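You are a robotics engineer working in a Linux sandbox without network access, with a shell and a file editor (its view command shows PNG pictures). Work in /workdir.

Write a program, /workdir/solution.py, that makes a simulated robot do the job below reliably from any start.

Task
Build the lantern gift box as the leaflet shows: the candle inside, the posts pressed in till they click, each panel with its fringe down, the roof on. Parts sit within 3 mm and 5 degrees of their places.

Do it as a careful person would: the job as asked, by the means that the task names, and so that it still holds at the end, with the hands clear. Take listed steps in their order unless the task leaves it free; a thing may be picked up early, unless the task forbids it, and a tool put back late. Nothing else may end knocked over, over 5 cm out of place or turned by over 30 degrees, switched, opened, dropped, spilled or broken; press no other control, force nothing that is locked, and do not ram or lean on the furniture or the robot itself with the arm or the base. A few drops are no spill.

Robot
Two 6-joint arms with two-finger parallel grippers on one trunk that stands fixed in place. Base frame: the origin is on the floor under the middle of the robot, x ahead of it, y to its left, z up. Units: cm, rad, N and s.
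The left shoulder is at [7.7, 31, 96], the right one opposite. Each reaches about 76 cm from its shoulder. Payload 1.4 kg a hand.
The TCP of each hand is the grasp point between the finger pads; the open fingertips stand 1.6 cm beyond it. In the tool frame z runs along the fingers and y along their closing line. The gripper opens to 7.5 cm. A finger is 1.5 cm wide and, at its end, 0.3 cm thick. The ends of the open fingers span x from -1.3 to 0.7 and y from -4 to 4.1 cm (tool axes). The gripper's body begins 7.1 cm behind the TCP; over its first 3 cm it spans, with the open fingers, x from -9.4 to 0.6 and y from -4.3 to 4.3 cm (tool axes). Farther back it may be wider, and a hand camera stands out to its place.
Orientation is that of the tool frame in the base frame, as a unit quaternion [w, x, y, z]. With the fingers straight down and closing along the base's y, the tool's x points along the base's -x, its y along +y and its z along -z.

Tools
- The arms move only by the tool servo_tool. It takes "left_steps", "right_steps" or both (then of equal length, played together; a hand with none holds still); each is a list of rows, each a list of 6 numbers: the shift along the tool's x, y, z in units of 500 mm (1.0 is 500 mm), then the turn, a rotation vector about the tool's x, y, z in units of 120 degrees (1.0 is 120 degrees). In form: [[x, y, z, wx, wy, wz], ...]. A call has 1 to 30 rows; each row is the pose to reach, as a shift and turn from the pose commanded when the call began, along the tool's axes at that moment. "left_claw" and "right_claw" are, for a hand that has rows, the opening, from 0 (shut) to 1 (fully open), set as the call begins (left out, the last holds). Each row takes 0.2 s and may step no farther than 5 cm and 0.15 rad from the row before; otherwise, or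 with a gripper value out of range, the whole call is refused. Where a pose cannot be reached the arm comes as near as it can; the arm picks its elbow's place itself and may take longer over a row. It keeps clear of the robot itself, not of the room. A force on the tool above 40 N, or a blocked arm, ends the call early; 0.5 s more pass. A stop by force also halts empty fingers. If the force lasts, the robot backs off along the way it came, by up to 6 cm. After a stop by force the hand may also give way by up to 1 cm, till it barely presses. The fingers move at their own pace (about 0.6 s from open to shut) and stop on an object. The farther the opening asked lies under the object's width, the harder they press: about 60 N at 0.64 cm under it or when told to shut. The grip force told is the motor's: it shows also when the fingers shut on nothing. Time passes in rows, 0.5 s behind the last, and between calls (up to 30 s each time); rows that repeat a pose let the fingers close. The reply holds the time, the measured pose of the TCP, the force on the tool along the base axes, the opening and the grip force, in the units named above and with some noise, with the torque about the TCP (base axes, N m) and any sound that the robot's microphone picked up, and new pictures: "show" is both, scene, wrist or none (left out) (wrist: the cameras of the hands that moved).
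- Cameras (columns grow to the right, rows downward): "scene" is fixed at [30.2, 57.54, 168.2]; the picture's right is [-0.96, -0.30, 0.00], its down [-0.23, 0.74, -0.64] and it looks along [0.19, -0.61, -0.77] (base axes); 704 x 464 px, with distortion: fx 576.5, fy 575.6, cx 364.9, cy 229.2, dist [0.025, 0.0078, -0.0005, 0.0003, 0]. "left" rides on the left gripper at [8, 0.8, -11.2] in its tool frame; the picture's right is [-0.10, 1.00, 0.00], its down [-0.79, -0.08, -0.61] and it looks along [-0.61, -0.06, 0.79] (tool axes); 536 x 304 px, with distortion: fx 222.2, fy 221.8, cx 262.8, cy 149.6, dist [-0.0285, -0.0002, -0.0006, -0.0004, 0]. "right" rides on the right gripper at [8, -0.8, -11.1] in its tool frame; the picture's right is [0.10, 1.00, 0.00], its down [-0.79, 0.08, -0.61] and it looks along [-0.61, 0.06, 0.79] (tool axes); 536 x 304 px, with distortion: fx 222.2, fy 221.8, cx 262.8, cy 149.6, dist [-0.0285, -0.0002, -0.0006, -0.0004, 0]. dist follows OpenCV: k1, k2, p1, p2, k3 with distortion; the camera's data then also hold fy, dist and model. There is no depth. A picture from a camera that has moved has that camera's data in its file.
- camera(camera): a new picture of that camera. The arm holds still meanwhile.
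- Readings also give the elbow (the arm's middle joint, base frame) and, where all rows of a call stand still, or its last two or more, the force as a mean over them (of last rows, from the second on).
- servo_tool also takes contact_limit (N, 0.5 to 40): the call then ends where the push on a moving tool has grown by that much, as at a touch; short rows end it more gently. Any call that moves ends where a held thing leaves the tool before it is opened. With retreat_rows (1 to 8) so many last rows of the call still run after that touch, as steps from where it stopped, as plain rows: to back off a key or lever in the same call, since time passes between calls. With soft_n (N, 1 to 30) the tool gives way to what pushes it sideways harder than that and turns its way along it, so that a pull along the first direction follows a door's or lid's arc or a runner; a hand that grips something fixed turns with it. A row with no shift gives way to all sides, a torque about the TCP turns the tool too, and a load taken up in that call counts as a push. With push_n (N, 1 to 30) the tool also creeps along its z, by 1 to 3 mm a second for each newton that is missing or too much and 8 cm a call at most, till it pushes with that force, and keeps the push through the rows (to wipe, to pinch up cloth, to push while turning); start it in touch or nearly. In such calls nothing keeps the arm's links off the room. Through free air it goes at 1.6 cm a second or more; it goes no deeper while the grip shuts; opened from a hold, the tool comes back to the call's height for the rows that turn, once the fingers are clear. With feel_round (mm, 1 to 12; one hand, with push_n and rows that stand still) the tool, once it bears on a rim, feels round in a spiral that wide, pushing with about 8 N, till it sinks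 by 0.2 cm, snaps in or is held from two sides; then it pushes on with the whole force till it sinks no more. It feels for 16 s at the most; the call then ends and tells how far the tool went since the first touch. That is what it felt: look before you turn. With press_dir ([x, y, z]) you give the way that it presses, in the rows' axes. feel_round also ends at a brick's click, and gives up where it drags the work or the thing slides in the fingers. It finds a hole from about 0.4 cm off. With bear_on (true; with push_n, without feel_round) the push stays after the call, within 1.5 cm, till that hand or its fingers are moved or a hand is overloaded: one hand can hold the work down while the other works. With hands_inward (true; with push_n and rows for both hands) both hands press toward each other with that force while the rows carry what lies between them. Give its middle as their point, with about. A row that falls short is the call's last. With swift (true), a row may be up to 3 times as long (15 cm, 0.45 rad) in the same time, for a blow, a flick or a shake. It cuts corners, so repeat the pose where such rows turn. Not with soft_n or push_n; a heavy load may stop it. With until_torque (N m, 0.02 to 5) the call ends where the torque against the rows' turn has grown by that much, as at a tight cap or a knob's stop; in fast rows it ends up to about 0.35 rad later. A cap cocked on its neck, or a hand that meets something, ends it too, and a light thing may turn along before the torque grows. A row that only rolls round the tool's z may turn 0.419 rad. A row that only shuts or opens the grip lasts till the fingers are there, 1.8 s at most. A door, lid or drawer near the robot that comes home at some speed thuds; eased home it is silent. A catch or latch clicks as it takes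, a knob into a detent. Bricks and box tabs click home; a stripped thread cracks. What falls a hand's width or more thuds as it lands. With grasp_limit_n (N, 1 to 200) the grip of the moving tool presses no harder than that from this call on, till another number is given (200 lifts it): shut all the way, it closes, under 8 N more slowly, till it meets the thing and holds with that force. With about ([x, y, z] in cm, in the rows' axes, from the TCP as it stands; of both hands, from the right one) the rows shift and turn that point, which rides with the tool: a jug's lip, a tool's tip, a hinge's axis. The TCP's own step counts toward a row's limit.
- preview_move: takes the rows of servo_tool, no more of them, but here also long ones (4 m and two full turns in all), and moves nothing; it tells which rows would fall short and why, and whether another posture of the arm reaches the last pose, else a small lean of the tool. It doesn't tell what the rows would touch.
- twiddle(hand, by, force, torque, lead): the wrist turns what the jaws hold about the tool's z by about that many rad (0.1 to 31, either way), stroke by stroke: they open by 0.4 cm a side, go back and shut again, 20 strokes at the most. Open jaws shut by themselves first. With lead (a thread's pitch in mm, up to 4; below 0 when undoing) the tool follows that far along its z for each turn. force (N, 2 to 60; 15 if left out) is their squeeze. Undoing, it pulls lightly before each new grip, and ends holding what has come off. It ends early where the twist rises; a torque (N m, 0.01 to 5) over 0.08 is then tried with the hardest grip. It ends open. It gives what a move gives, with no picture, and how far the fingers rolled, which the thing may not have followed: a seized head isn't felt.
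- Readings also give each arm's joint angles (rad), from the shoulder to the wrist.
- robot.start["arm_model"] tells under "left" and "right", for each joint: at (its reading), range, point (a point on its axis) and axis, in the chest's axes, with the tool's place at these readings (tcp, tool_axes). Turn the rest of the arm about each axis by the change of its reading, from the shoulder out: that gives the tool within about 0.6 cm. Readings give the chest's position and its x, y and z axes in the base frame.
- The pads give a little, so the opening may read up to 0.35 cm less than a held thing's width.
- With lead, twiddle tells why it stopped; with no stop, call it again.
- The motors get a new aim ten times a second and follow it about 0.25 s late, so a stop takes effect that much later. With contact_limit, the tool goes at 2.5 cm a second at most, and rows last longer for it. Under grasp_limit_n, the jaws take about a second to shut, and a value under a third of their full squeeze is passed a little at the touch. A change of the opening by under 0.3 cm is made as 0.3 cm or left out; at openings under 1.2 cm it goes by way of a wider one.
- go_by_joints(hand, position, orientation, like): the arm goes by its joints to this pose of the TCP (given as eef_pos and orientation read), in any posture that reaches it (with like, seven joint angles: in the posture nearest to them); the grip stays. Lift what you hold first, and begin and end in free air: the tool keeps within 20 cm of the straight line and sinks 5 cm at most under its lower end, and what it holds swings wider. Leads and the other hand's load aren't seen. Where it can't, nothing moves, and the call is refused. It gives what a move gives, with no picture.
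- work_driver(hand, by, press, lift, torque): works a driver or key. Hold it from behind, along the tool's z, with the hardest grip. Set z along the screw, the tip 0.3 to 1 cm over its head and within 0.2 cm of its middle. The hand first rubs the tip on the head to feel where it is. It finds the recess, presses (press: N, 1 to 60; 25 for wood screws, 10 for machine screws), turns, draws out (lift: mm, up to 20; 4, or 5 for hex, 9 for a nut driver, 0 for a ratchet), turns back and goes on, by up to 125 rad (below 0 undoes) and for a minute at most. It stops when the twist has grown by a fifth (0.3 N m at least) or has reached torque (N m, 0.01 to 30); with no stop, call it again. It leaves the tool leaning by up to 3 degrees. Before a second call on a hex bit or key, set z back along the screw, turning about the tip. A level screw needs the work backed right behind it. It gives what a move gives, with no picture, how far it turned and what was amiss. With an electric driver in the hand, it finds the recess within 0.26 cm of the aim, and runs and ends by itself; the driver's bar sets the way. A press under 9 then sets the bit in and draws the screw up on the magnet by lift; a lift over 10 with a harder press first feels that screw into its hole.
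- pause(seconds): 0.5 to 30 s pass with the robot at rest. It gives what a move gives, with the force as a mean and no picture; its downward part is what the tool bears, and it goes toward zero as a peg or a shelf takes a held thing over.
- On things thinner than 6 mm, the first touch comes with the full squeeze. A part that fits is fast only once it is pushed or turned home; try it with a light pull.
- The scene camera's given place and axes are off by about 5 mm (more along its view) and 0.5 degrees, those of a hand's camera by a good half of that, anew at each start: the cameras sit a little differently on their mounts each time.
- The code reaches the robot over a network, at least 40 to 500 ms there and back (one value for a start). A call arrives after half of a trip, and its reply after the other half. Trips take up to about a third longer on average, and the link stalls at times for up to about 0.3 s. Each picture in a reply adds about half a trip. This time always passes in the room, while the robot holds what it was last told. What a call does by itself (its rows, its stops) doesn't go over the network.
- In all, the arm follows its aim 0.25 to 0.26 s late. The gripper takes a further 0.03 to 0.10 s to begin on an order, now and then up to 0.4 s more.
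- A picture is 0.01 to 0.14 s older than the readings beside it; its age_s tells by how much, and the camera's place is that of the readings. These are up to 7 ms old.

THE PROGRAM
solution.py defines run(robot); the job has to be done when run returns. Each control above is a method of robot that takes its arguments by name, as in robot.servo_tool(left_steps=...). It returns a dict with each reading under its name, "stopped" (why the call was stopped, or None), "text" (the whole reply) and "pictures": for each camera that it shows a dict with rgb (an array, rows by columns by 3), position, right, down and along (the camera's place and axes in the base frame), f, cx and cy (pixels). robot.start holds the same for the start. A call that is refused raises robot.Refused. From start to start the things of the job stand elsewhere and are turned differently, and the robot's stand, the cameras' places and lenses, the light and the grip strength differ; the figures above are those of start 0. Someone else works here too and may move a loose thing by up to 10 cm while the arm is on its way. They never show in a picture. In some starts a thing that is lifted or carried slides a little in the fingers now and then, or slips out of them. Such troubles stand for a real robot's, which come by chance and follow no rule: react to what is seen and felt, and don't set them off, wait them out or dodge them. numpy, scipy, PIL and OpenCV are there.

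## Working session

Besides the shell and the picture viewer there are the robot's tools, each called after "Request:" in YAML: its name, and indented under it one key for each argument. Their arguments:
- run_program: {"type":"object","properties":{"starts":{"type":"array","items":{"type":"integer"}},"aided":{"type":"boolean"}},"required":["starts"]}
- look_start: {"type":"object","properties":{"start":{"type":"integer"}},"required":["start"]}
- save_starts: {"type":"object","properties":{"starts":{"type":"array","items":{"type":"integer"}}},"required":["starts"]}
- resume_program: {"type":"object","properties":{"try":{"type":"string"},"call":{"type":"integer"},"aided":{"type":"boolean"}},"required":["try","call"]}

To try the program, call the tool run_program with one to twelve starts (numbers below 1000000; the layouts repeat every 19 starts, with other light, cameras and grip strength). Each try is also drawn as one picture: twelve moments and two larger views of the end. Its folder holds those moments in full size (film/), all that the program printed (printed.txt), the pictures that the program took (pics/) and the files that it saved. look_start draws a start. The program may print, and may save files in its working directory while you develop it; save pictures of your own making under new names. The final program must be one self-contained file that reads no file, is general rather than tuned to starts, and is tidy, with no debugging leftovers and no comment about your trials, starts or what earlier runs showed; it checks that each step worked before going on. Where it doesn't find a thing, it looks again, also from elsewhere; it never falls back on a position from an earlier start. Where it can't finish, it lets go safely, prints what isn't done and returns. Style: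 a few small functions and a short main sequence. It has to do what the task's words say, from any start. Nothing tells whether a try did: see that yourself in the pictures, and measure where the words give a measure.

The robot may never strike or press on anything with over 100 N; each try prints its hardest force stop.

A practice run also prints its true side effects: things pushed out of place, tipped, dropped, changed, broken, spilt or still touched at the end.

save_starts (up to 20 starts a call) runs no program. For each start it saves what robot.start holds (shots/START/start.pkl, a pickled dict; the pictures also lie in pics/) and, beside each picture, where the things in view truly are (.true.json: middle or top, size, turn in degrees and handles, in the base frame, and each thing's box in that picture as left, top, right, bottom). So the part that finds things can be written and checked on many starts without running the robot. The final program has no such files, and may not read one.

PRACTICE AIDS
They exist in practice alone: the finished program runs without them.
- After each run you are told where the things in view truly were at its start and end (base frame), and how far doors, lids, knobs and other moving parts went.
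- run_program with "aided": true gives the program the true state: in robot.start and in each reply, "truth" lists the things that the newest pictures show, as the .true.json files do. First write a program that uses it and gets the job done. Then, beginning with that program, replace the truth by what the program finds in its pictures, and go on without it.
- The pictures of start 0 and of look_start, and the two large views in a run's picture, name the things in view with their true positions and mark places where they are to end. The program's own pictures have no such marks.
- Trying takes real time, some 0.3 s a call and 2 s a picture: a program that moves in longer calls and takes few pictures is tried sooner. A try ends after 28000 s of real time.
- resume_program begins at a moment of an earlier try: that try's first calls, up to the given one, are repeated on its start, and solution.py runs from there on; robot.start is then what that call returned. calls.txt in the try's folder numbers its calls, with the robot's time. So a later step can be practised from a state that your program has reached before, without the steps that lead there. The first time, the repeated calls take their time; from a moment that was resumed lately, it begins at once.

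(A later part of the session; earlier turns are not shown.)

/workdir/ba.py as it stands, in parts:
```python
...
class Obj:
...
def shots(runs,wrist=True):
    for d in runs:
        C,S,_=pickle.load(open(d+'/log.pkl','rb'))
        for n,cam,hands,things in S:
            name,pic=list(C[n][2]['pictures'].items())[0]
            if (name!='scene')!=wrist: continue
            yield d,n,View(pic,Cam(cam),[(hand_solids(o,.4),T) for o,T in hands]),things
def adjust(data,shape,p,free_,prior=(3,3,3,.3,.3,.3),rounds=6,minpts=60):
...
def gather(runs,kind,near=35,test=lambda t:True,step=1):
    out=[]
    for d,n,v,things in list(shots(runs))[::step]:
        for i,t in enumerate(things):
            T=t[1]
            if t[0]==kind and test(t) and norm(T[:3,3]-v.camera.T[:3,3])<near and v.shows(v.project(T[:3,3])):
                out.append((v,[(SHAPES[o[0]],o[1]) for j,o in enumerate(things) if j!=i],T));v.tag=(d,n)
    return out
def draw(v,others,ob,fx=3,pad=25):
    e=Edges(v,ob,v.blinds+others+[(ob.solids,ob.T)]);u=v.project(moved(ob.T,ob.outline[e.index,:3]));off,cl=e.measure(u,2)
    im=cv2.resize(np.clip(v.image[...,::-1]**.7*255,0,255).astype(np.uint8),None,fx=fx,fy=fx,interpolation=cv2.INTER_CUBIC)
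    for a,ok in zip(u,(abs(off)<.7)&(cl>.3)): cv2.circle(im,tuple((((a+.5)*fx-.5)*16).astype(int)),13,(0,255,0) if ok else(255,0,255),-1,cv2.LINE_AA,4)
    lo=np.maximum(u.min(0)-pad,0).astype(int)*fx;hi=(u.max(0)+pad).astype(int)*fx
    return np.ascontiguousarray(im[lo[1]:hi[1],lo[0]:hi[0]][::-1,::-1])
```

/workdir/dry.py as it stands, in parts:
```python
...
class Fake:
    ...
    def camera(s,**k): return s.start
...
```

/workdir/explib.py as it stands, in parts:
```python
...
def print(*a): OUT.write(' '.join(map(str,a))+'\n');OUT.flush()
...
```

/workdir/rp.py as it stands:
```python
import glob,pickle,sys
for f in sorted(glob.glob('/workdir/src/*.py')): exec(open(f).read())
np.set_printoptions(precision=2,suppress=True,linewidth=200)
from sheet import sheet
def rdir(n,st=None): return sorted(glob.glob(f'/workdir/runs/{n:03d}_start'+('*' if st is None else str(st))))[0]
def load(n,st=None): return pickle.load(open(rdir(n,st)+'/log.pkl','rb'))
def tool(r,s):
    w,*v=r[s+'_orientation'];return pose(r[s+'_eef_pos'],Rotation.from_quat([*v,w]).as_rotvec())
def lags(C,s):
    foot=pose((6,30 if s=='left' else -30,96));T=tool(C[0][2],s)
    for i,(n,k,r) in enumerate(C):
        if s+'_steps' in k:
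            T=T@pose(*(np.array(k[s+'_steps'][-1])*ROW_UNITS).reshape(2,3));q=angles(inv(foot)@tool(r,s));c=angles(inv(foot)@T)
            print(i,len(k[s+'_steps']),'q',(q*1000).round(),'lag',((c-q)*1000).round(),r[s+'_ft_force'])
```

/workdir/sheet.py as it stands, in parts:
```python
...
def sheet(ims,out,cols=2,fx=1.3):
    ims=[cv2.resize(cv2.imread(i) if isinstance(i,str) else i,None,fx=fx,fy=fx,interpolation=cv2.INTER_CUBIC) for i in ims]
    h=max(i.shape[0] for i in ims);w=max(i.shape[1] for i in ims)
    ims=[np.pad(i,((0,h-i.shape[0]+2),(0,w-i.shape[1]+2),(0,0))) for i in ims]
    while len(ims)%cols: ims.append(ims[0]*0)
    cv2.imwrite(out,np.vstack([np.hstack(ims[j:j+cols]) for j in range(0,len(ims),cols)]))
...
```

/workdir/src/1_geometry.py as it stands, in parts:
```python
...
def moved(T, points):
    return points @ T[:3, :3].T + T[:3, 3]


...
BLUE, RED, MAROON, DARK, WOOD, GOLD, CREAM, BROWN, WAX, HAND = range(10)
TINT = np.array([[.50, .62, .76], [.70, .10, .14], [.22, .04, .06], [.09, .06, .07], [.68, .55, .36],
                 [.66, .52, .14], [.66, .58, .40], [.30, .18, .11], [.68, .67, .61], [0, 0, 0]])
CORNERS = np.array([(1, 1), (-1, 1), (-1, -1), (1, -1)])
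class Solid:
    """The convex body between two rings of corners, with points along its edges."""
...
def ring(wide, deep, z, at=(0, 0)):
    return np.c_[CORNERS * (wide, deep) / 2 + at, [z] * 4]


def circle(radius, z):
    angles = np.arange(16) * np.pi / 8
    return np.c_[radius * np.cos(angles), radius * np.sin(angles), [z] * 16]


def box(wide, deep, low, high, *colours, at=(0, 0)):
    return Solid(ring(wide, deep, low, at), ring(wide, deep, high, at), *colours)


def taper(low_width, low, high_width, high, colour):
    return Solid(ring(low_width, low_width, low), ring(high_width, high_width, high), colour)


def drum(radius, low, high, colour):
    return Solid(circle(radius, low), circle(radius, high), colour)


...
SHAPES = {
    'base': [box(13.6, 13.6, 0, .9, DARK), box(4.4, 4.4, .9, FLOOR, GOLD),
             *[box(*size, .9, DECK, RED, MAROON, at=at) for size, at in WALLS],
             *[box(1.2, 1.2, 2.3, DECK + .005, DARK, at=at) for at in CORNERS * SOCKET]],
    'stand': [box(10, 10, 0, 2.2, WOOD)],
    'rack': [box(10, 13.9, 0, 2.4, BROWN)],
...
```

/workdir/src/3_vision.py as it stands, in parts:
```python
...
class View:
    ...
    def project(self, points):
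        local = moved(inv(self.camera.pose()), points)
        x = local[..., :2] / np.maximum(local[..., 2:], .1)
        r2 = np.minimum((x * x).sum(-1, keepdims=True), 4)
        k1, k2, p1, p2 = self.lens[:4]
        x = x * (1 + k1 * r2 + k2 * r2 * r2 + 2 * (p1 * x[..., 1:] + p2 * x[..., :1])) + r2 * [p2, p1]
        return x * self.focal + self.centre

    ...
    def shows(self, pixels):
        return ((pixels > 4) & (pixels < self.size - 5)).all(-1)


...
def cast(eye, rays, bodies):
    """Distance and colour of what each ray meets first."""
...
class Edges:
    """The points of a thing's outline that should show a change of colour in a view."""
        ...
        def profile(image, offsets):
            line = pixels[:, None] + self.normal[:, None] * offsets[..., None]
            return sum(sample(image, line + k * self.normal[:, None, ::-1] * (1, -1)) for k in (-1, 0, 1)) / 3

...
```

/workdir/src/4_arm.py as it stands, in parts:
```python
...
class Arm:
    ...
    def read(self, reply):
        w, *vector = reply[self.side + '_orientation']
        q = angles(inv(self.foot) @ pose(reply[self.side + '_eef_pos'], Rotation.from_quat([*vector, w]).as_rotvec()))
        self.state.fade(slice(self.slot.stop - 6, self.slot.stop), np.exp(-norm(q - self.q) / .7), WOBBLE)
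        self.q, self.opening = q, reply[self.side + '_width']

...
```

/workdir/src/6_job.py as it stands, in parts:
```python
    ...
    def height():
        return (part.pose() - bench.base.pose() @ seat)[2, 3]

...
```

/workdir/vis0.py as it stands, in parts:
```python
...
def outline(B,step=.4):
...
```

View /workdir/v/a.png

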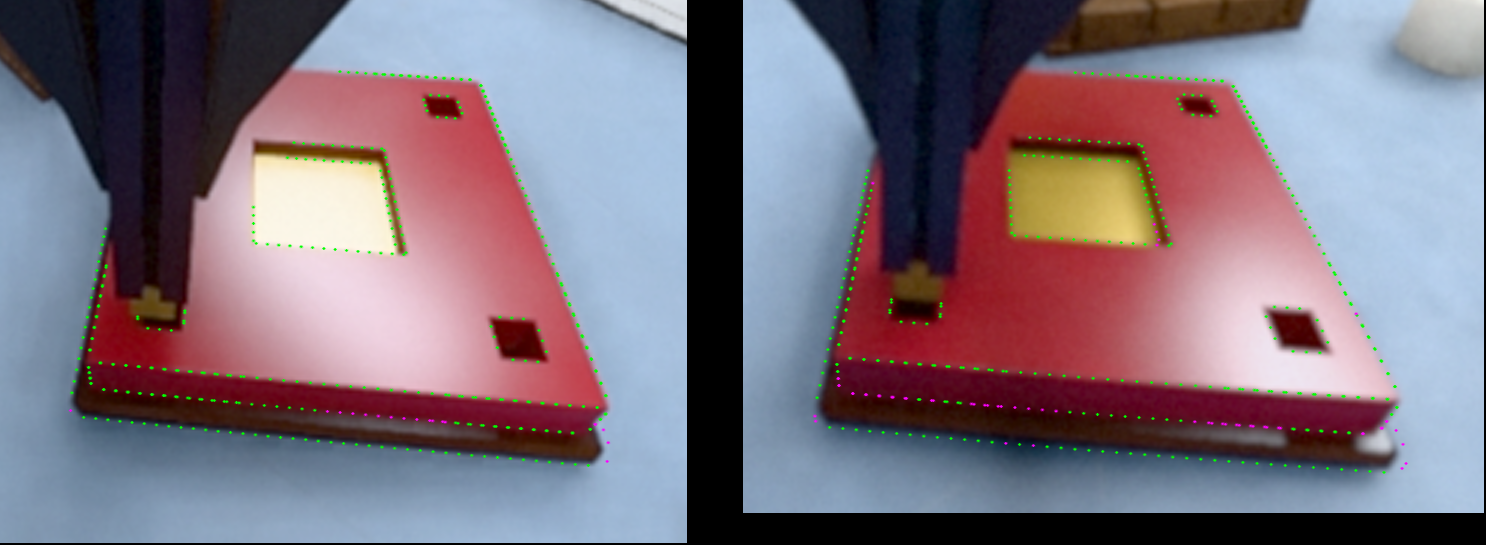

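```bash
cd /workdir; cat > a.py <<'EOF'
exec(open('ba.py').read())
R=sorted(glob.glob('runs/014*'))+['runs/011_start10']
def full(kind,sub):
    out=[]
    for d,n,v,things in shots(R):
        for i,t in enumerate(things):
            if t[0]==kind and sum(o[0]==sub and o[2]==i for o in things)==4 and norm(t[1][:3,3]-v.camera.T[:3,3])<40 and v.shows(v.project(t[1][:3,3])):
                out.append((v,[(SHAPES[o[0]],o[1]) for o in things if o[2]!=i],t[1]))
    return out
def stand(w,l,h,pitch,pw,top): return [box(w,w,l,h,WOOD)]+[box(pw,pw,h,top,DARK,at=at) for at in CORNERS*pitch]
data=full('stand','post');p,objs=adjust(data,stand,dict(w=10,l=0,h=2.2,pitch=2.8,pw=1.8,top=12.1),['l','h','pitch','pw','top'])
i=np.argsort([norm(T[:3,3]-v.camera.T[:3,3]) for v,o,T in data])[6];A=draw(*data[i][:2],objs[i])
def rack(w,dd,l,h,pitch,pw,pt,top): return [box(w,dd,l,h,BROWN)]+[box(pw,pt,h,top,WAX,CREAM,at=(0,k*pitch)) for k in(-1.5,-.5,.5,1.5)]
data=full('rack','panel');p,objs=adjust(data,rack,dict(w=10,dd=13.9,l=0,h=2.4,pitch=3.7,pw=8.1,pt=.3,top=10.5),['dd','l','h','pitch','pw','pt','top'])
i=np.argsort([norm(T[:3,3]-v.camera.T[:3,3]) for v,o,T in data])[2];B=draw(*data[i][:2],objs[i])
sheet([A,B],'v/a.png',2,.8)
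EOF
time python a.py
```

```text
20 hit 0.903 {'l': -0.01, 'h': 2.22, 'pitch': 2.803, 'pw': 1.811, 'top': 12.045} sd [0.18 0.18 0.   0.   0.18]
34 hit 0.831 {'dd': 13.904, 'l': -0.005, 'h': 2.4, 'pitch': 3.713, 'pw': 8.09, 'pt': 0.316, 'top': 10.523} sd [0.03 0.17 0.17 0.01 0.02 0.01 0.17]
real	0m13.495s
user	0m13.093s
sys	0m0.538s
```

View /workdir/v/a.png

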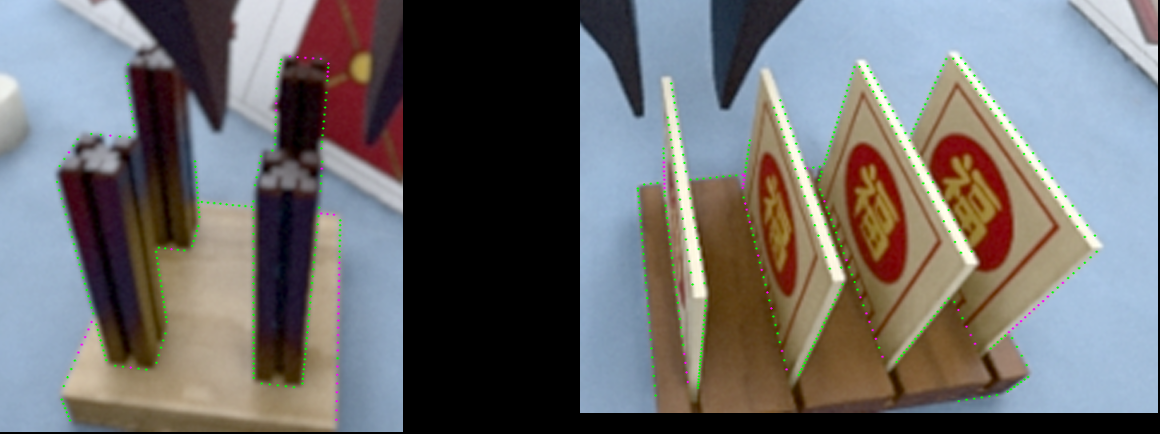

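```bash
cd /workdir; cat > a.py <<'EOF'
exec(open('ba.py').read())
R=sorted(glob.glob('runs/014*'))+['runs/011_start10']
ims=[]
for kind,picks,fx,pad in(('candle',[0,3,7,12],4,15),('roof',[0,4,9,14],2,15)):
    data=gather(R,kind,45);o=np.argsort([norm(T[:3,3]-v.camera.T[:3,3]) for v,_,T in data]);print(kind,len(o))
    ims=[]
    for i in o[picks]:
        v,ot,T=data[i];ims.append(draw(v,ot,Obj(SHAPES[kind],T),fx,pad));print(v.tag)
    sheet(ims,f'v/{kind}.png',4 if kind=='candle' else 2,1)
sheet(['v/candle.png','v/roof.png'],'v/a.png',1,1)
EOF
time python a.py
```

```text
candle 84
('runs/011_start10', 45)
('runs/011_start10', 57)
('runs/011_start10', 172)
('runs/011_start10', 89)
roof 27
('runs/011_start10', 393)
('runs/011_start10', 416)
('runs/011_start10', 387)
('runs/014_start11', 17)
real	0m11.349s
user	0m10.043s
sys	0m1.440s
```

View /workdir/v/a.png

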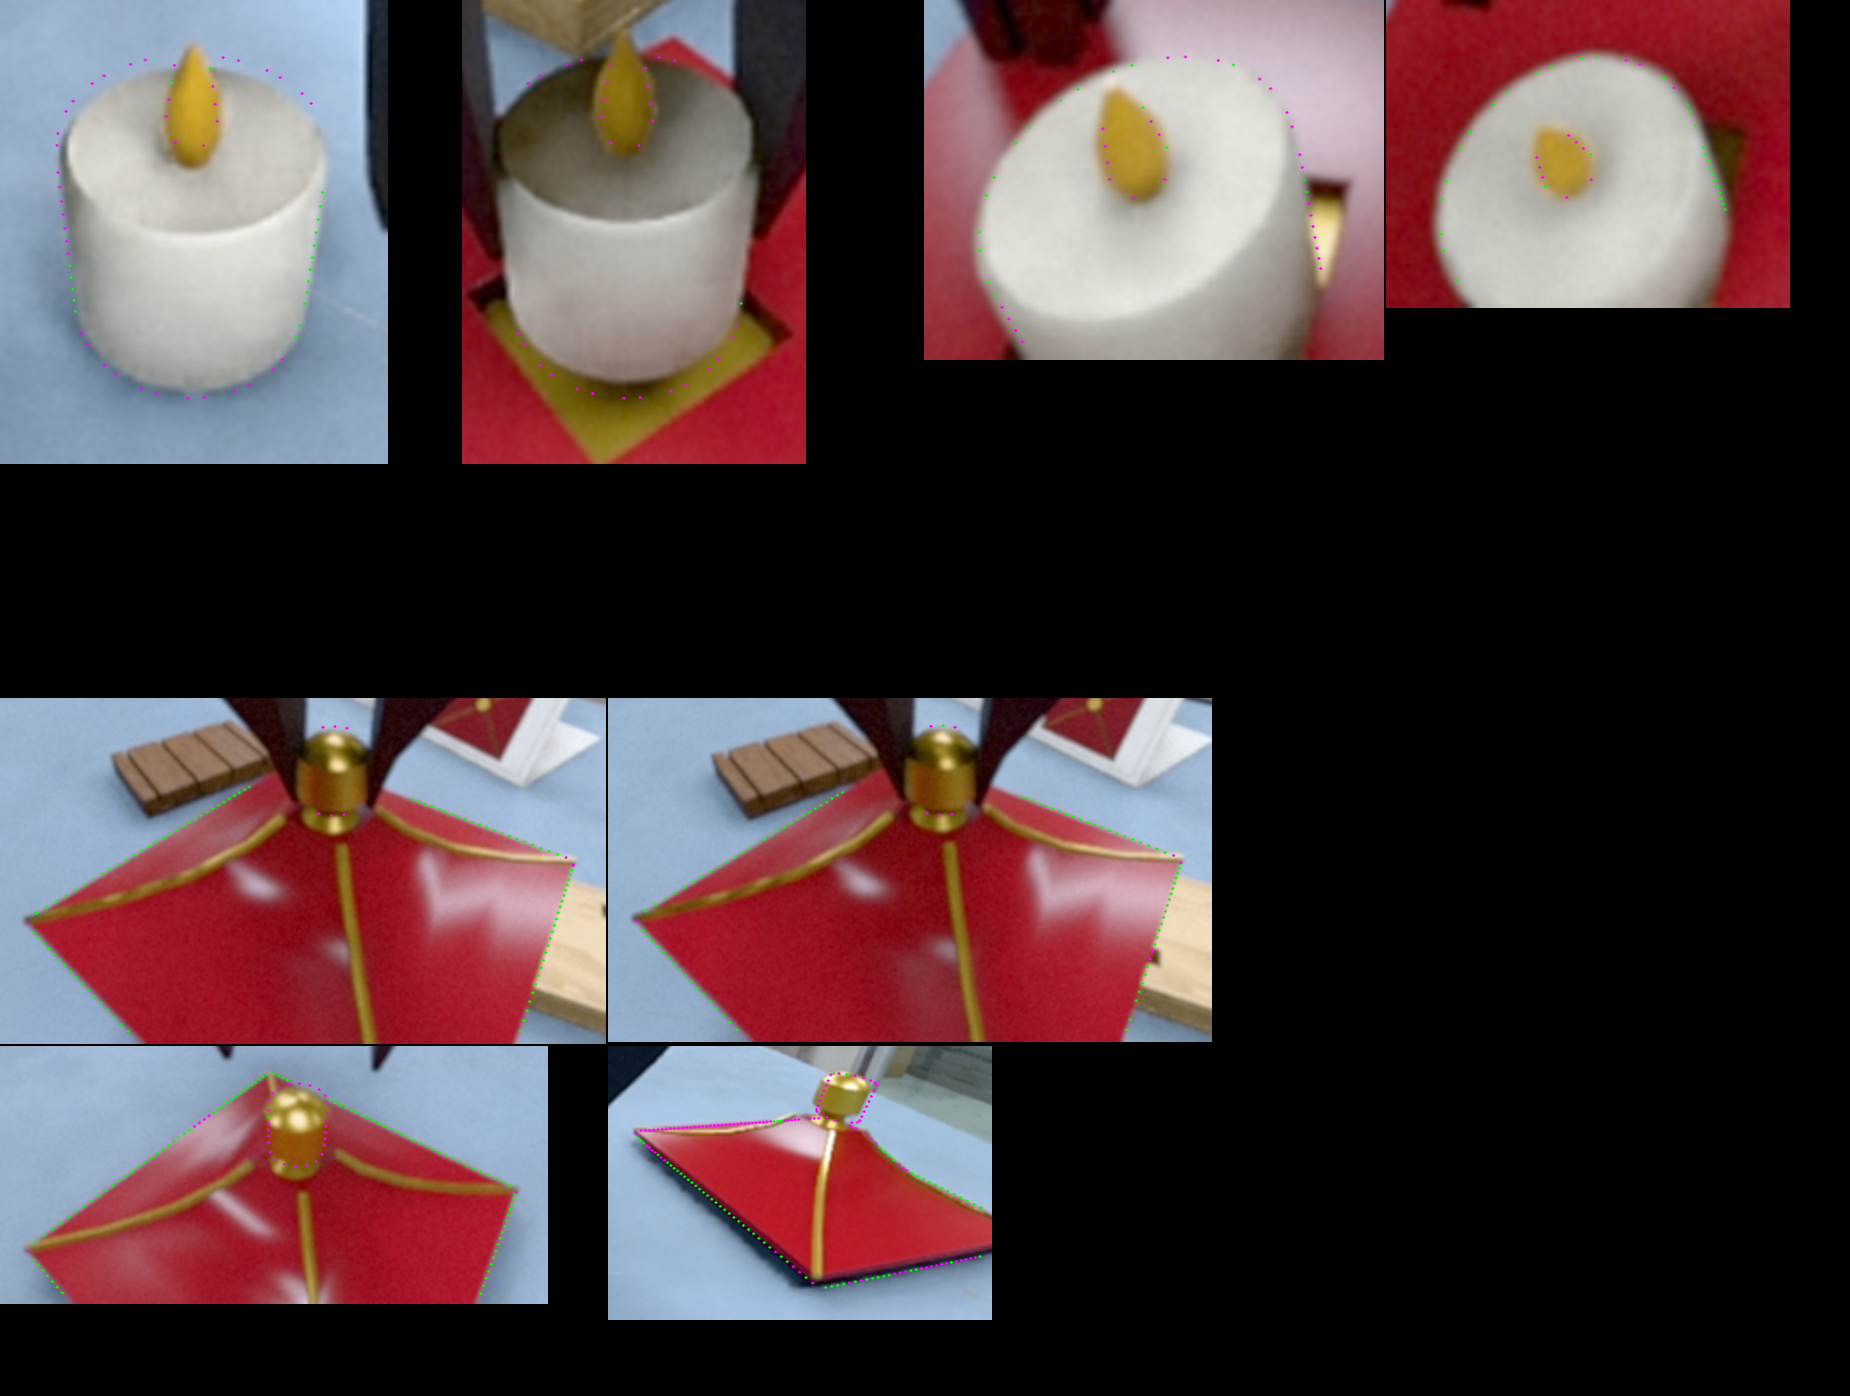

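```bash
cd /workdir; cat > a.py <<'EOF'
exec(open('ba.py').read())
R=sorted(glob.glob('runs/014*'))+['runs/011_start10']
def cone(r0,z0,r1,z1,c): return Solid(circle(r0,z0),circle(r1,z1),c)
def candle(r,l,h,f0,fr,fz,ft): return [drum(r,l,h,WAX),cone(.25,f0,fr,fz,GOLD),cone(fr,fz,.08,ft,GOLD)]
data=gather(R,'candle',28);print(len(data))
p,objs=adjust(data,candle,dict(r=2.05,l=0.1,h=3.7,f0=3.6,fr=.45,fz=4.5,ft=5.6),['l','h','fr','fz','ft'],prior=(.2,.2,.1,.01,.01,.001),minpts=25,rounds=8)
o=np.argsort([norm(T[:3,3]-v.camera.T[:3,3]) for v,_,T in data]);A=[draw(*data[i][:2],objs[i],2,15) for i in o[[0,3,7,12]]]
def roof(rw,rh,w,eh,z1,z2,z3,a3,rr,rz,kr,k0,k1):
    P=[(w/2,eh),(5,z1),(3,z2),(a3,z3)]
    S=[box(rw,rw,0,rh,DARK),box(w,w,rh,eh,DARK)]+[taper(2*a,z,2*b,y,RED) for (a,z),(b,y) in zip(P,P[1:])]
    S+=[Solid(ring(rr,rr,z+rz,c*(a-.1)),ring(rr,rr,y+rz,c*(b-.1)),GOLD) for c in CORNERS for (a,z),(b,y) in zip(P,P[1:])]
    return S+[drum(kr,k0,k1,GOLD)]
data=gather(R,'roof',45)
p,objs=adjust(data,roof,dict(rw=12.4,rh=.6,w=14,eh=1.,z1=1.4,z2=2.4,z3=4.0,a3=1.3,rr=.3,rz=.1,kr=1.05,k0=5.0,k1=6.6),['rh','eh','z1','z2','z3','rr','rz','kr','k0','k1'],prior=(.3,.3,.1,.01,.01,.03),rounds=10)
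o=np.argsort([norm(T[:3,3]-v.camera.T[:3,3]) for v,_,T in data]);B=[draw(*data[i][:2],objs[i],2,10) for i in o[[0,9,14,20]]]
sheet(A,'v/candle.png',4,1);sheet(B,'v/roof.png',2,1);sheet(['v/candle.png','v/roof.png'],'v/a.png',1,1)
im=cv2.imread('v/a.png');cv2.imwrite('v/a.png',im[im.max((1,2))>0])
EOF
time python a.py
```

```text
43
40 hit 0.718 {'l': 0.67, 'h': 3.92, 'fr': 0.523, 'fz': 4.435, 'ft': 5.901} sd [0.05 0.02 0.01 0.04 0.04]
27 hit 0.754 {'rh': -0.091, 'eh': 1.031, 'z1': 1.501, 'z2': 2.455, 'z3': 3.946, 'rr': 0.202, 'rz': 0.137, 'kr': 0.942, 'k0': 4.327, 'k1': 6.853} sd [0.03 0.02 0.03 0.03 0.03 0.   0.02 0.01 0.03 0.03]
real	0m16.618s
user	0m15.741s
sys	0m1.056s
```

View /workdir/v/a.png

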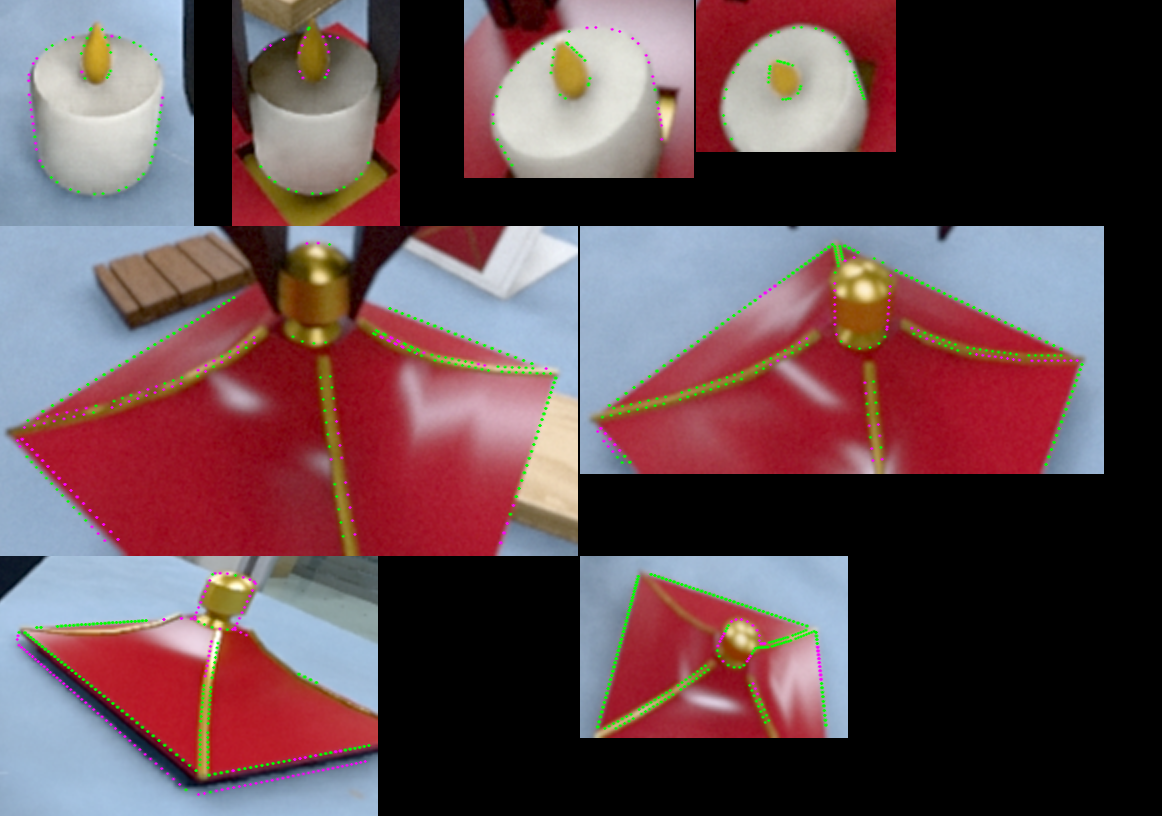

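```bash
cd /workdir; cat > a.py <<'EOF'
exec(open('ba.py').read())
R=sorted(glob.glob('runs/014*'))+['runs/011_start10']
def cone(r0,z0,r1,z1,c): return Solid(circle(r0,z0),circle(r1,z1),c)
def candle(r,rl,l,h,f0,fr,fz,ft): return [cone(rl,0,r,l,WAX),drum(r,l,h,WAX),cone(.3,f0,fr,fz,GOLD),cone(fr,fz,.1,ft,GOLD)]
data=gather(R,'candle',28)
for v,o,T in data: T[2,3]+=.1
p,objs=adjust(data,candle,dict(r=2.05,rl=1.7,l=0.4,h=3.65,f0=3.4,fr=.5,fz=4.2,ft=5.6),['r','rl','h','fr','fz'],prior=(.3,.3,.3,.01,.01,.001),minpts=25,rounds=8)
o=np.argsort([norm(T[:3,3]-v.camera.T[:3,3]) for v,_,T in data]);A=[draw(*data[i][:2],objs[i],2,15) for i in o[[0,3,7,12]]]
def roof(rw,rh,w,eh,z1,z2,z3,a3,rr,rz,kr,k0,k1):
    P=[(w/2,eh),(5,z1),(3,z2),(a3,z3)]
    S=[box(rw,rw,0,rh,DARK),box(w,w,rh,eh,DARK)]+[taper(2*a,z,2*b,y,RED) for (a,z),(b,y) in zip(P,P[1:])]
    S+=[Solid(ring(rr,rr,z+rz,c*(a-.1)),ring(rr,rr,y+rz,c*(b-.1)),GOLD) for c in CORNERS for (a,z),(b,y) in zip(P,P[1:])]
    return S+[cone(.9,4.2,.6,k0,GOLD),drum(kr,k0,k1,GOLD),cone(kr,k1,.4,7,GOLD)]
data=gather(R,'roof',45)
p,objs=adjust(data,roof,dict(rw=12.4,rh=.7,w=14,eh=1.,z1=1.5,z2=2.45,z3=3.95,a3=1.3,rr=.24,rz=.12,kr=1.05,k0=5.0,k1=6.4),['eh','z1','z2','z3','rr','rz','kr','k1'],prior=(.3,.3,.2,.03,.03,.03),rounds=10)
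o=np.argsort([norm(T[:3,3]-v.camera.T[:3,3]) for v,_,T in data]);B=[draw(*data[i][:2],objs[i],2,10) for i in o[[0,9,14,20]]]
sheet(A,'v/candle.png',4,1);sheet(B,'v/roof.png',2,1);sheet(['v/candle.png','v/roof.png'],'v/a.png',1,1)
im=cv2.imread('v/a.png');cv2.imwrite('v/a.png',im[im.max((1,2))>0])
EOF
time python a.py
```

```text
40 hit 0.696 {'r': 2.048, 'rl': 1.656, 'h': 3.711, 'fr': 0.503, 'fz': 4.319} sd [0.01 0.32 0.03 0.01 0.05]
27 hit 0.808 {'eh': 0.962, 'z1': 1.511, 'z2': 2.443, 'z3': 3.957, 'rr': 0.204, 'rz': 0.066, 'kr': 1.045, 'k1': 6.537} sd [0.01 0.02 0.02 0.02 0.   0.01 0.01 0.02]
real	0m16.290s
user	0m15.451s
sys	0m0.996s
```

View /workdir/v/a.png

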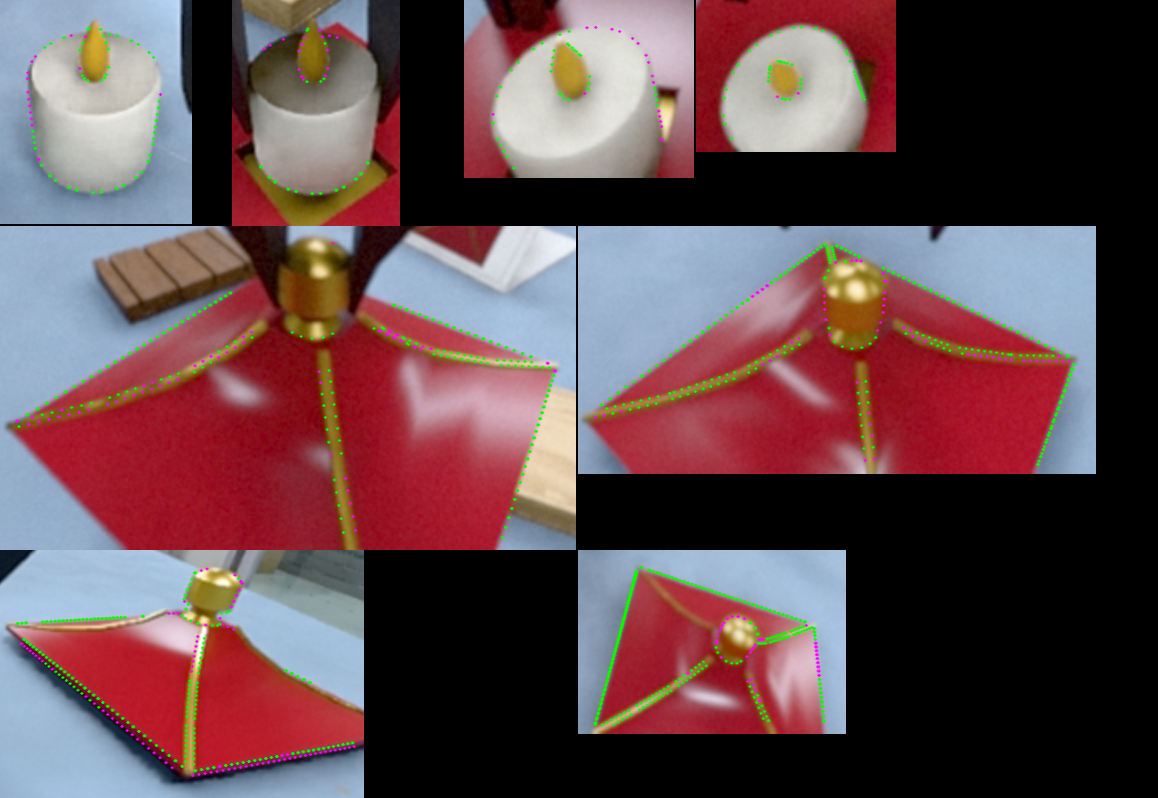

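```bash
cd /workdir; python - <<'EOF'
s=open('src/1_geometry.py').read()
i=s.index('def drum(')
s=s[:i]+'''def turned(colour, *profile):
    """A round body with these pairs of radius and height."""
    return [Solid(circle(*lower), circle(*upper), colour) for lower, upper in zip(profile, profile[1:])]


DECK, FLOOR, SOCKET, POST, TENON, PANEL, RIM = 2.4, 1.6, 4.6, 10.0, 1.4, 9.7, .7
WALLS = [((4.1, 12.56), (s * 4.23, 0)) for s in (1, -1)] + [((12.56, 4.1), (0, s * 4.23)) for s in (1, -1)]
SLOPES = [((7, .96), (5, 1.5)), ((5, 1.5), (3, 2.45)), ((3, 2.45), (1.3, 3.95))]
SHAPES = {
    'base': [box(13.58, 13.58, .32, .98, DARK), box(4.4, 4.4, .98, FLOOR, GOLD),
             *[box(*size, .98, DECK, RED, MAROON, at=at) for size, at in WALLS],
             *[box(1.22, 1.22, 2.3, DECK + .005, DARK, at=at) for at in CORNERS * SOCKET]],
    'stand': [box(10, 10, 0, 2.2, WOOD)],
    'rack': [box(10, 13.9, 0, 2.4, BROWN)],
    'candle': turned(WAX, (1.66, 0), (2.05, .4), (2.05, 3.7)) + turned(GOLD, (.3, 3.4), (.5, 4.3), (.1, 5.6)),
    'post': [box(1.8, 1.8, 0, POST - .15, DARK), box(1.03, 1.03, .15 - TENON, 0, WOOD)],
    'panel': [box(8.1, .3, 0, PANEL, WAX, CREAM)],
    'roof': [box(12.4, 12.4, 0, .8, DARK), box(14, 14, .8, .96, RED),
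             *[taper(2 * a, low, 2 * b, high, RED) for (a, low), (b, high) in SLOPES],
             *[Solid(*[ring(.22, .22, z + .07, corner * (a - .1)) for a, z in slope], GOLD)
               for corner, slope in product(CORNERS, SLOPES)],
             *turned(GOLD, (.9, 4.2), (.6, 4.95), (1.05, 5), (1.05, 6.5), (.4, 7))],
}
'''
open('src/1_geometry.py','w').write(s)
EOF
cat > a.py <<'EOF'
exec(open('ba.py').read())
def post(w,tw,tl): return [box(w,w,0,9.85,DARK),box(tw,tw,tl,0,WOOD)]
A=[]
for d in sorted(glob.glob('runs/014*'))+['runs/011_start10']:
    data=[x for x in gather([d],'post',test=lambda t:t[3]) if x[2][2,3]>77.9];print(d,end=' ')
    p,objs=adjust(data,post,dict(w=1.8,tw=1.05,tl=-1.25),['w','tw','tl'],prior=(.2,.2,.03,.003,.003,.003),minpts=10,rounds=8)
    v=data[-2][0];u=v.project(objs[-2].T[:3,3]).astype(int)
    for ob in (objs[-2],):
        im=cv2.resize(np.clip(v.image[u[1]-22:u[1]+14,u[0]-18:u[0]+18,::-1]**.6*255,0,255).astype(np.uint8),None,fx=6,fy=6,interpolation=cv2.INTER_CUBIC)
        e=Edges(v,ob,v.blinds+data[-2][1]+[(ob.solids,ob.T)])
        for a in v.project(moved(ob.T,ob.outline[e.index,:3])): cv2.circle(im,tuple(((a-u+(18,22)+.5)*6).astype(int)),1,(0,255,0),-1)
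        A.append(np.ascontiguousarray(im[::-1,::-1]))
sheet(A,'v/a.png',5,1)
EOF
time python a.py
```

```text
runs/014_start11 11 hit 0.810 {'w': 1.797, 'tw': 1.011, 'tl': -1.259} sd [0.01 0.05 0.04]
runs/014_start6 6 hit 0.931 {'w': 1.813, 'tw': 1.049, 'tl': -1.284} sd [0.02 0.05 0.07]
runs/014_start7 10 hit 0.908 {'w': 1.805, 'tw': 1.067, 'tl': -1.238} sd [0.01 0.03 0.04]
runs/014_start8 7 hit 0.903 {'w': 1.826, 'tw': 1.073, 'tl': -1.281} sd [0.02 0.04 0.06]
runs/011_start10 23 hit 0.920 {'w': 1.808, 'tw': 1.078, 'tl': -1.237} sd [0.01 0.03 0.03]
real	0m7.446s
user	0m7.152s
sys	0m0.447s
```

View /workdir/v/a.png

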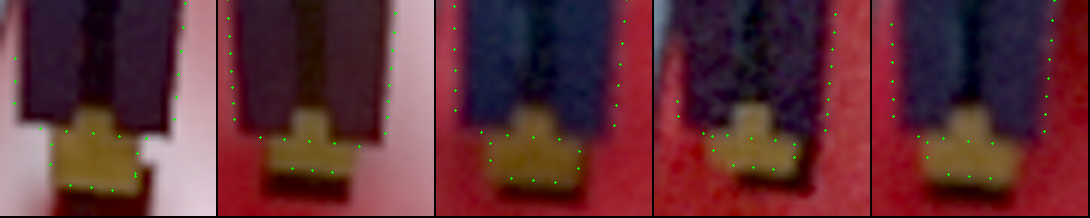

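```bash
cd /workdir; sed -i 's/box(1.03, 1.03, .15 - TENON, 0, WOOD)/box(1.07, 1.07, .15 - TENON, 0, WOOD)/' src/1_geometry.py; cat replay.py; cat > a.py <<'EOF'
exec(open('ba.py').read())
# re-estimate base pose per picture with the new model and report the held post relative to the nearest socket
for d in sorted(glob.glob('runs/014*')):
    print(d)
    for dd,n,v,things in shots([d]):
        held=[t for t in things if t[3]]
        if not held or held[0][1][2,3]>78.2: continue
        B=things[0][1];others=[(SHAPES[o[0]],o[1]) for o in things[1:]]
        import io,contextlib
        with contextlib.redirect_stdout(io.StringIO()): p,objs=adjust([(v,others,B)],lambda a:SHAPES['base'],dict(a=0),['a'],prior=(1,1,1,.05,.05,.05))
        out=[]
        for T in(B,objs[0].T):
            r=(inv(T)@held[0][1])[:3,3];r[:2]-=np.sign(r[:2])*SOCKET;r[2]-=DECK;out.append(r)
        print(n,*out)
EOF
python a.py
```

```text
# replay.py folder : runs the current solution.py on the logged replies of that try, in /tmp/rp
import sys,os,pickle,runpy
C=pickle.load(open(f'/workdir/runs/{sys.argv[1]}/log.pkl','rb'))[0]
class End(BaseException):pass
class R:
    start=C[0][2];i=0
    class Refused(Exception):pass
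    def __getattr__(s,n):
        def f(**k):
            s.i+=1
            if s.i>=len(C) or C[s.i][0]!=n or set(k)!=set(C[s.i][1]):print('diverged/ended at',s.i,n,list(k));raise End
            return C[s.i][2]
        return f
os.makedirs('/tmp/rp',exist_ok=True);os.system('rm -f /tmp/rp/*');os.chdir('/tmp/rp')
try: runpy.run_path('/workdir/solution.py')['run'](R())
except End: pass
runs/014_start11
42 [-0.14  0.09  1.57] [-0.15  0.11  1.55]
44 [-0.16 -0.57  1.74] [-0.13 -0.34  1.55]
48 [0.02 0.33 1.61] [0.   0.41 1.55]
54 [-0.14  0.26  1.61] [-0.14  0.33  1.56]
56 [-0.1   0.02  1.73] [-0.1   0.08  1.69]
60 [-0.03 -0.24  0.18] [-0.05 -0.2   0.16]
runs/014_start6
28 [ 0.19 -0.05  1.53] [ 0.19 -0.12  1.51]
30 [0.14 0.36 1.78] [0.12 0.28 1.7 ]
35 [-0.06 -0.16  1.56] [-0.07 -0.23  1.51]
41 [0.01 0.33 0.21] [0.01 0.2  0.14]
runs/014_start7
30 [-0.15  0.01  0.24] [-0.1   0.01  0.2 ]
36 [ 0.22 -0.06  1.57] [ 0.43 -0.07  1.52]
42 [0.08 0.24 1.54] [0.18 0.22 1.51]
48 [0.09 0.08 1.53] [0.1  0.09 1.52]
50 [-0.63  0.42  1.78] [-0.44  0.33  1.62]
54 [-0.26  0.01  0.23] [-0.12  0.01  0.16]
runs/014_start8
32 [ 0.08 -0.18  1.43] [ 0.01 -0.17  1.4 ]
38 [-0.12  0.14  1.46] [-0.19  0.14  1.42]
44 [-0.14 -0.02  1.47] [-0.22 -0.02  1.42]
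54 [ 0.16 -0.    0.12] [0.03 0.01 0.05]
```

```bash
cd /workdir
cat > a.py <<'EOF'
exec(open('ba.py').read())
# colour statistics per class, from tracked pictures
acc={}
R=sorted(glob.glob('runs/014*'))+['runs/011_start10']
for wrist in(True,False):
  for d,n,v,things in list(shots(R,wrist))[::3 if wrist else 1]:
    px=np.stack(np.meshgrid(np.arange(5,v.size[0]-5,3),np.arange(5,v.size[1]-5,3)),-1).reshape(-1,2).astype(float)
    rays=v.rays(px);eye=v.camera.T[:3,3];dep,col=cast(eye,rays,v.blinds+[(SHAPES[t[0]],t[1]) for t in things])
    g=eye+rays*((eye[2]-74)/np.maximum(-rays[:,2:],1e-3));ok=(col!=HAND)&((col!=BLUE)|((g[:,0]<66)&(g[:,0]>28)&(abs(g[:,1])<45)))
    c=v.soft[px[:,1].astype(int),px[:,0].astype(int)]
    for k in range(9): acc.setdefault((wrist,k),[]).append(c[ok&(col==k)])
for (w,k),c in acc.items():
    c=np.vstack(c);l=np.log(c+.06);f=np.c_[l.mean(1),l[:,0]-l[:,1],l[:,1]-l[:,2]];t=np.log(TINT[k]+.06)
    print(w,'BLUE RED MAROON DARK WOOD GOLD CREAM BROWN WAX'.split()[k],len(c),'tint',np.array([t.mean(),t[0]-t[1],t[1]-t[2]]),'q15/50/85',*np.percentile(f,[15,50,85],axis=0).T)
EOF
python a.py; python - <<'EOF'
import json,glob
print(sorted(glob.glob('/workdir/shots/0/**',recursive=True)))
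print(json.load(open(glob.glob('/workdir/shots/0/**/*scene.true.json',recursive=True)[0])).__repr__()[:700])
EOF
```

```text
True BLUE 251827 tint [-0.39 -0.19 -0.19] q15/50/85 [-0.56 -0.39 -0.31] [-0.2  -0.19 -0.18] [-0.2  -0.19 -0.18]
True RED 64860 tint [-1.24  1.56 -0.22] q15/50/85 [-1.73 -1.36 -0.61] [0.42 1.34 1.8 ] [-0.34 -0.17 -0.07]
True MAROON 5917 tint [-1.9   1.03 -0.18] q15/50/85 [-2.1  -1.94 -1.39] [0.75 1.42 1.61] [-0.5  -0.35  0.02]
True DARK 38056 tint [-2.02  0.22 -0.08] q15/50/85 [-2.46 -2.17 -1.46] [-0.05  0.29  0.76] [-0.4  -0.14  0.18]
True WOOD 17843 tint [-0.55  0.19  0.37] q15/50/85 [-1.07 -0.43 -0.21] [0.11 0.14 0.17] [0.18 0.23 0.35]
True GOLD 6071 tint [-0.83  0.22  1.06] q15/50/85 [-1.46 -0.89 -0.15] [0.1  0.21 0.47] [0.18 0.67 1.16]
True CREAM 21432 tint [-0.52  0.12  0.33] q15/50/85 [-1.45 -0.86 -0.51] [0.07 0.2  0.56] [0.13 0.27 0.52]
True BROWN 17731 tint [-1.41  0.41  0.34] q15/50/85 [-1.86 -1.46 -1.  ] [0.23 0.35 0.41] [0.18 0.43 0.64]
True WAX 8503 tint [-0.34  0.01  0.09] q15/50/85 [-0.86 -0.35 -0.12] [-0.    0.02  0.11] [0.03 0.05 0.16]
False BLUE 26856 tint [-0.39 -0.19 -0.19] q15/50/85 [-0.49 -0.4  -0.35] [-0.2  -0.19 -0.18] [-0.2  -0.19 -0.18]
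False RED 2622 tint [-1.24  1.56 -0.22] q15/50/85 [-1.5  -1.34 -0.96] [0.76 1.41 1.72] [-0.31 -0.2  -0.  ]
False MAROON 150 tint [-1.9   1.03 -0.18] q15/50/85 [-2.04 -1.72 -1.45] [0.92 1.33 1.53] [-0.38 -0.26  0.27]
False DARK 830 tint [-2.02  0.22 -0.08] q15/50/85 [-2.11 -1.58 -1.09] [0.08 0.28 0.74] [-0.21 -0.11  0.26]
False WOOD 706 tint [-0.55  0.19  0.37] q15/50/85 [-0.88 -0.6  -0.37] [0.08 0.14 0.15] [0.14 0.24 0.29]
False GOLD 283 tint [-0.83  0.22  1.06] q15/50/85 [-1.23 -0.94 -0.63] [0.19 0.32 0.82] [0.25 0.7  0.98]
False CREAM 981 tint [-0.52  0.12  0.33] q15/50/85 [-1.37 -0.97 -0.64] [0.1  0.22 0.48] [0.14 0.26 0.49]
False BROWN 1218 tint [-1.41  0.41  0.34] q15/50/85 [-1.59 -1.22 -0.89] [0.14 0.27 0.36] [0.1  0.24 0.45]
False WAX 349 tint [-0.34  0.01  0.09] q15/50/85 [-0.48 -0.27 -0.08] [-0.04 -0.01  0.06] [-0.01  0.03  0.13]
['/workdir/shots/0/', '/workdir/shots/0/pics', '/workdir/shots/0/pics/000_left.json', '/workdir/shots/0/pics/000_left.png', '/workdir/shots/0/pics/000_left.true.json', '/workdir/shots/0/pics/000_right.json', '/workdir/shots/0/pics/000_right.png', '/workdir/shots/0/pics/000_right.true.json', '/workdir/shots/0/pics/000_scene.json', '/workdir/shots/0/pics/000_scene.png', '/workdir/shots/0/pics/000_scene.true.json', '/workdir/shots/0/start.pkl']
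{'time_s': 0.0, 'things': [{'name': 'lantern base', 'centre': [44.3, 1.0, 75.2], 'size': [13.6, 13.6, 2.4], 'yaw': -176.0, 'tilt': 0, 'foot_top_z': [74.0, 76.4], 'box': [343, 269, 428, 346]}, {'name': 'battery candle', 'centre': [67.0, 26.8, 76.8], 'size': [4.1, 4.1, 5.6], 'yaw': -160.0, 'tilt': 0, 'foot_top_z': [74.0, 79.6], 'box': [198, 378, 227, 410]}, {'name': 'lantern panel', 'centre': [46.0, 23.7, 79.6], 'size': [8.1, 0.3, 9.7], 'yaw': -121.0, 'tilt': 0, 'foot_top_z': [74.8, 84.5], 'box': [314, 374, 357, 428]}, {'name': 'lantern panel', 'centre': [49.2, 21.8, 79.6], 'size': [8.1, 0.3, 9.7], 'yaw': -121.0, 'tilt': 0, 'foot_top_z': [74.8, 84.5], 'box': [300, 357, 343, 412]}, {'name': 'la
```

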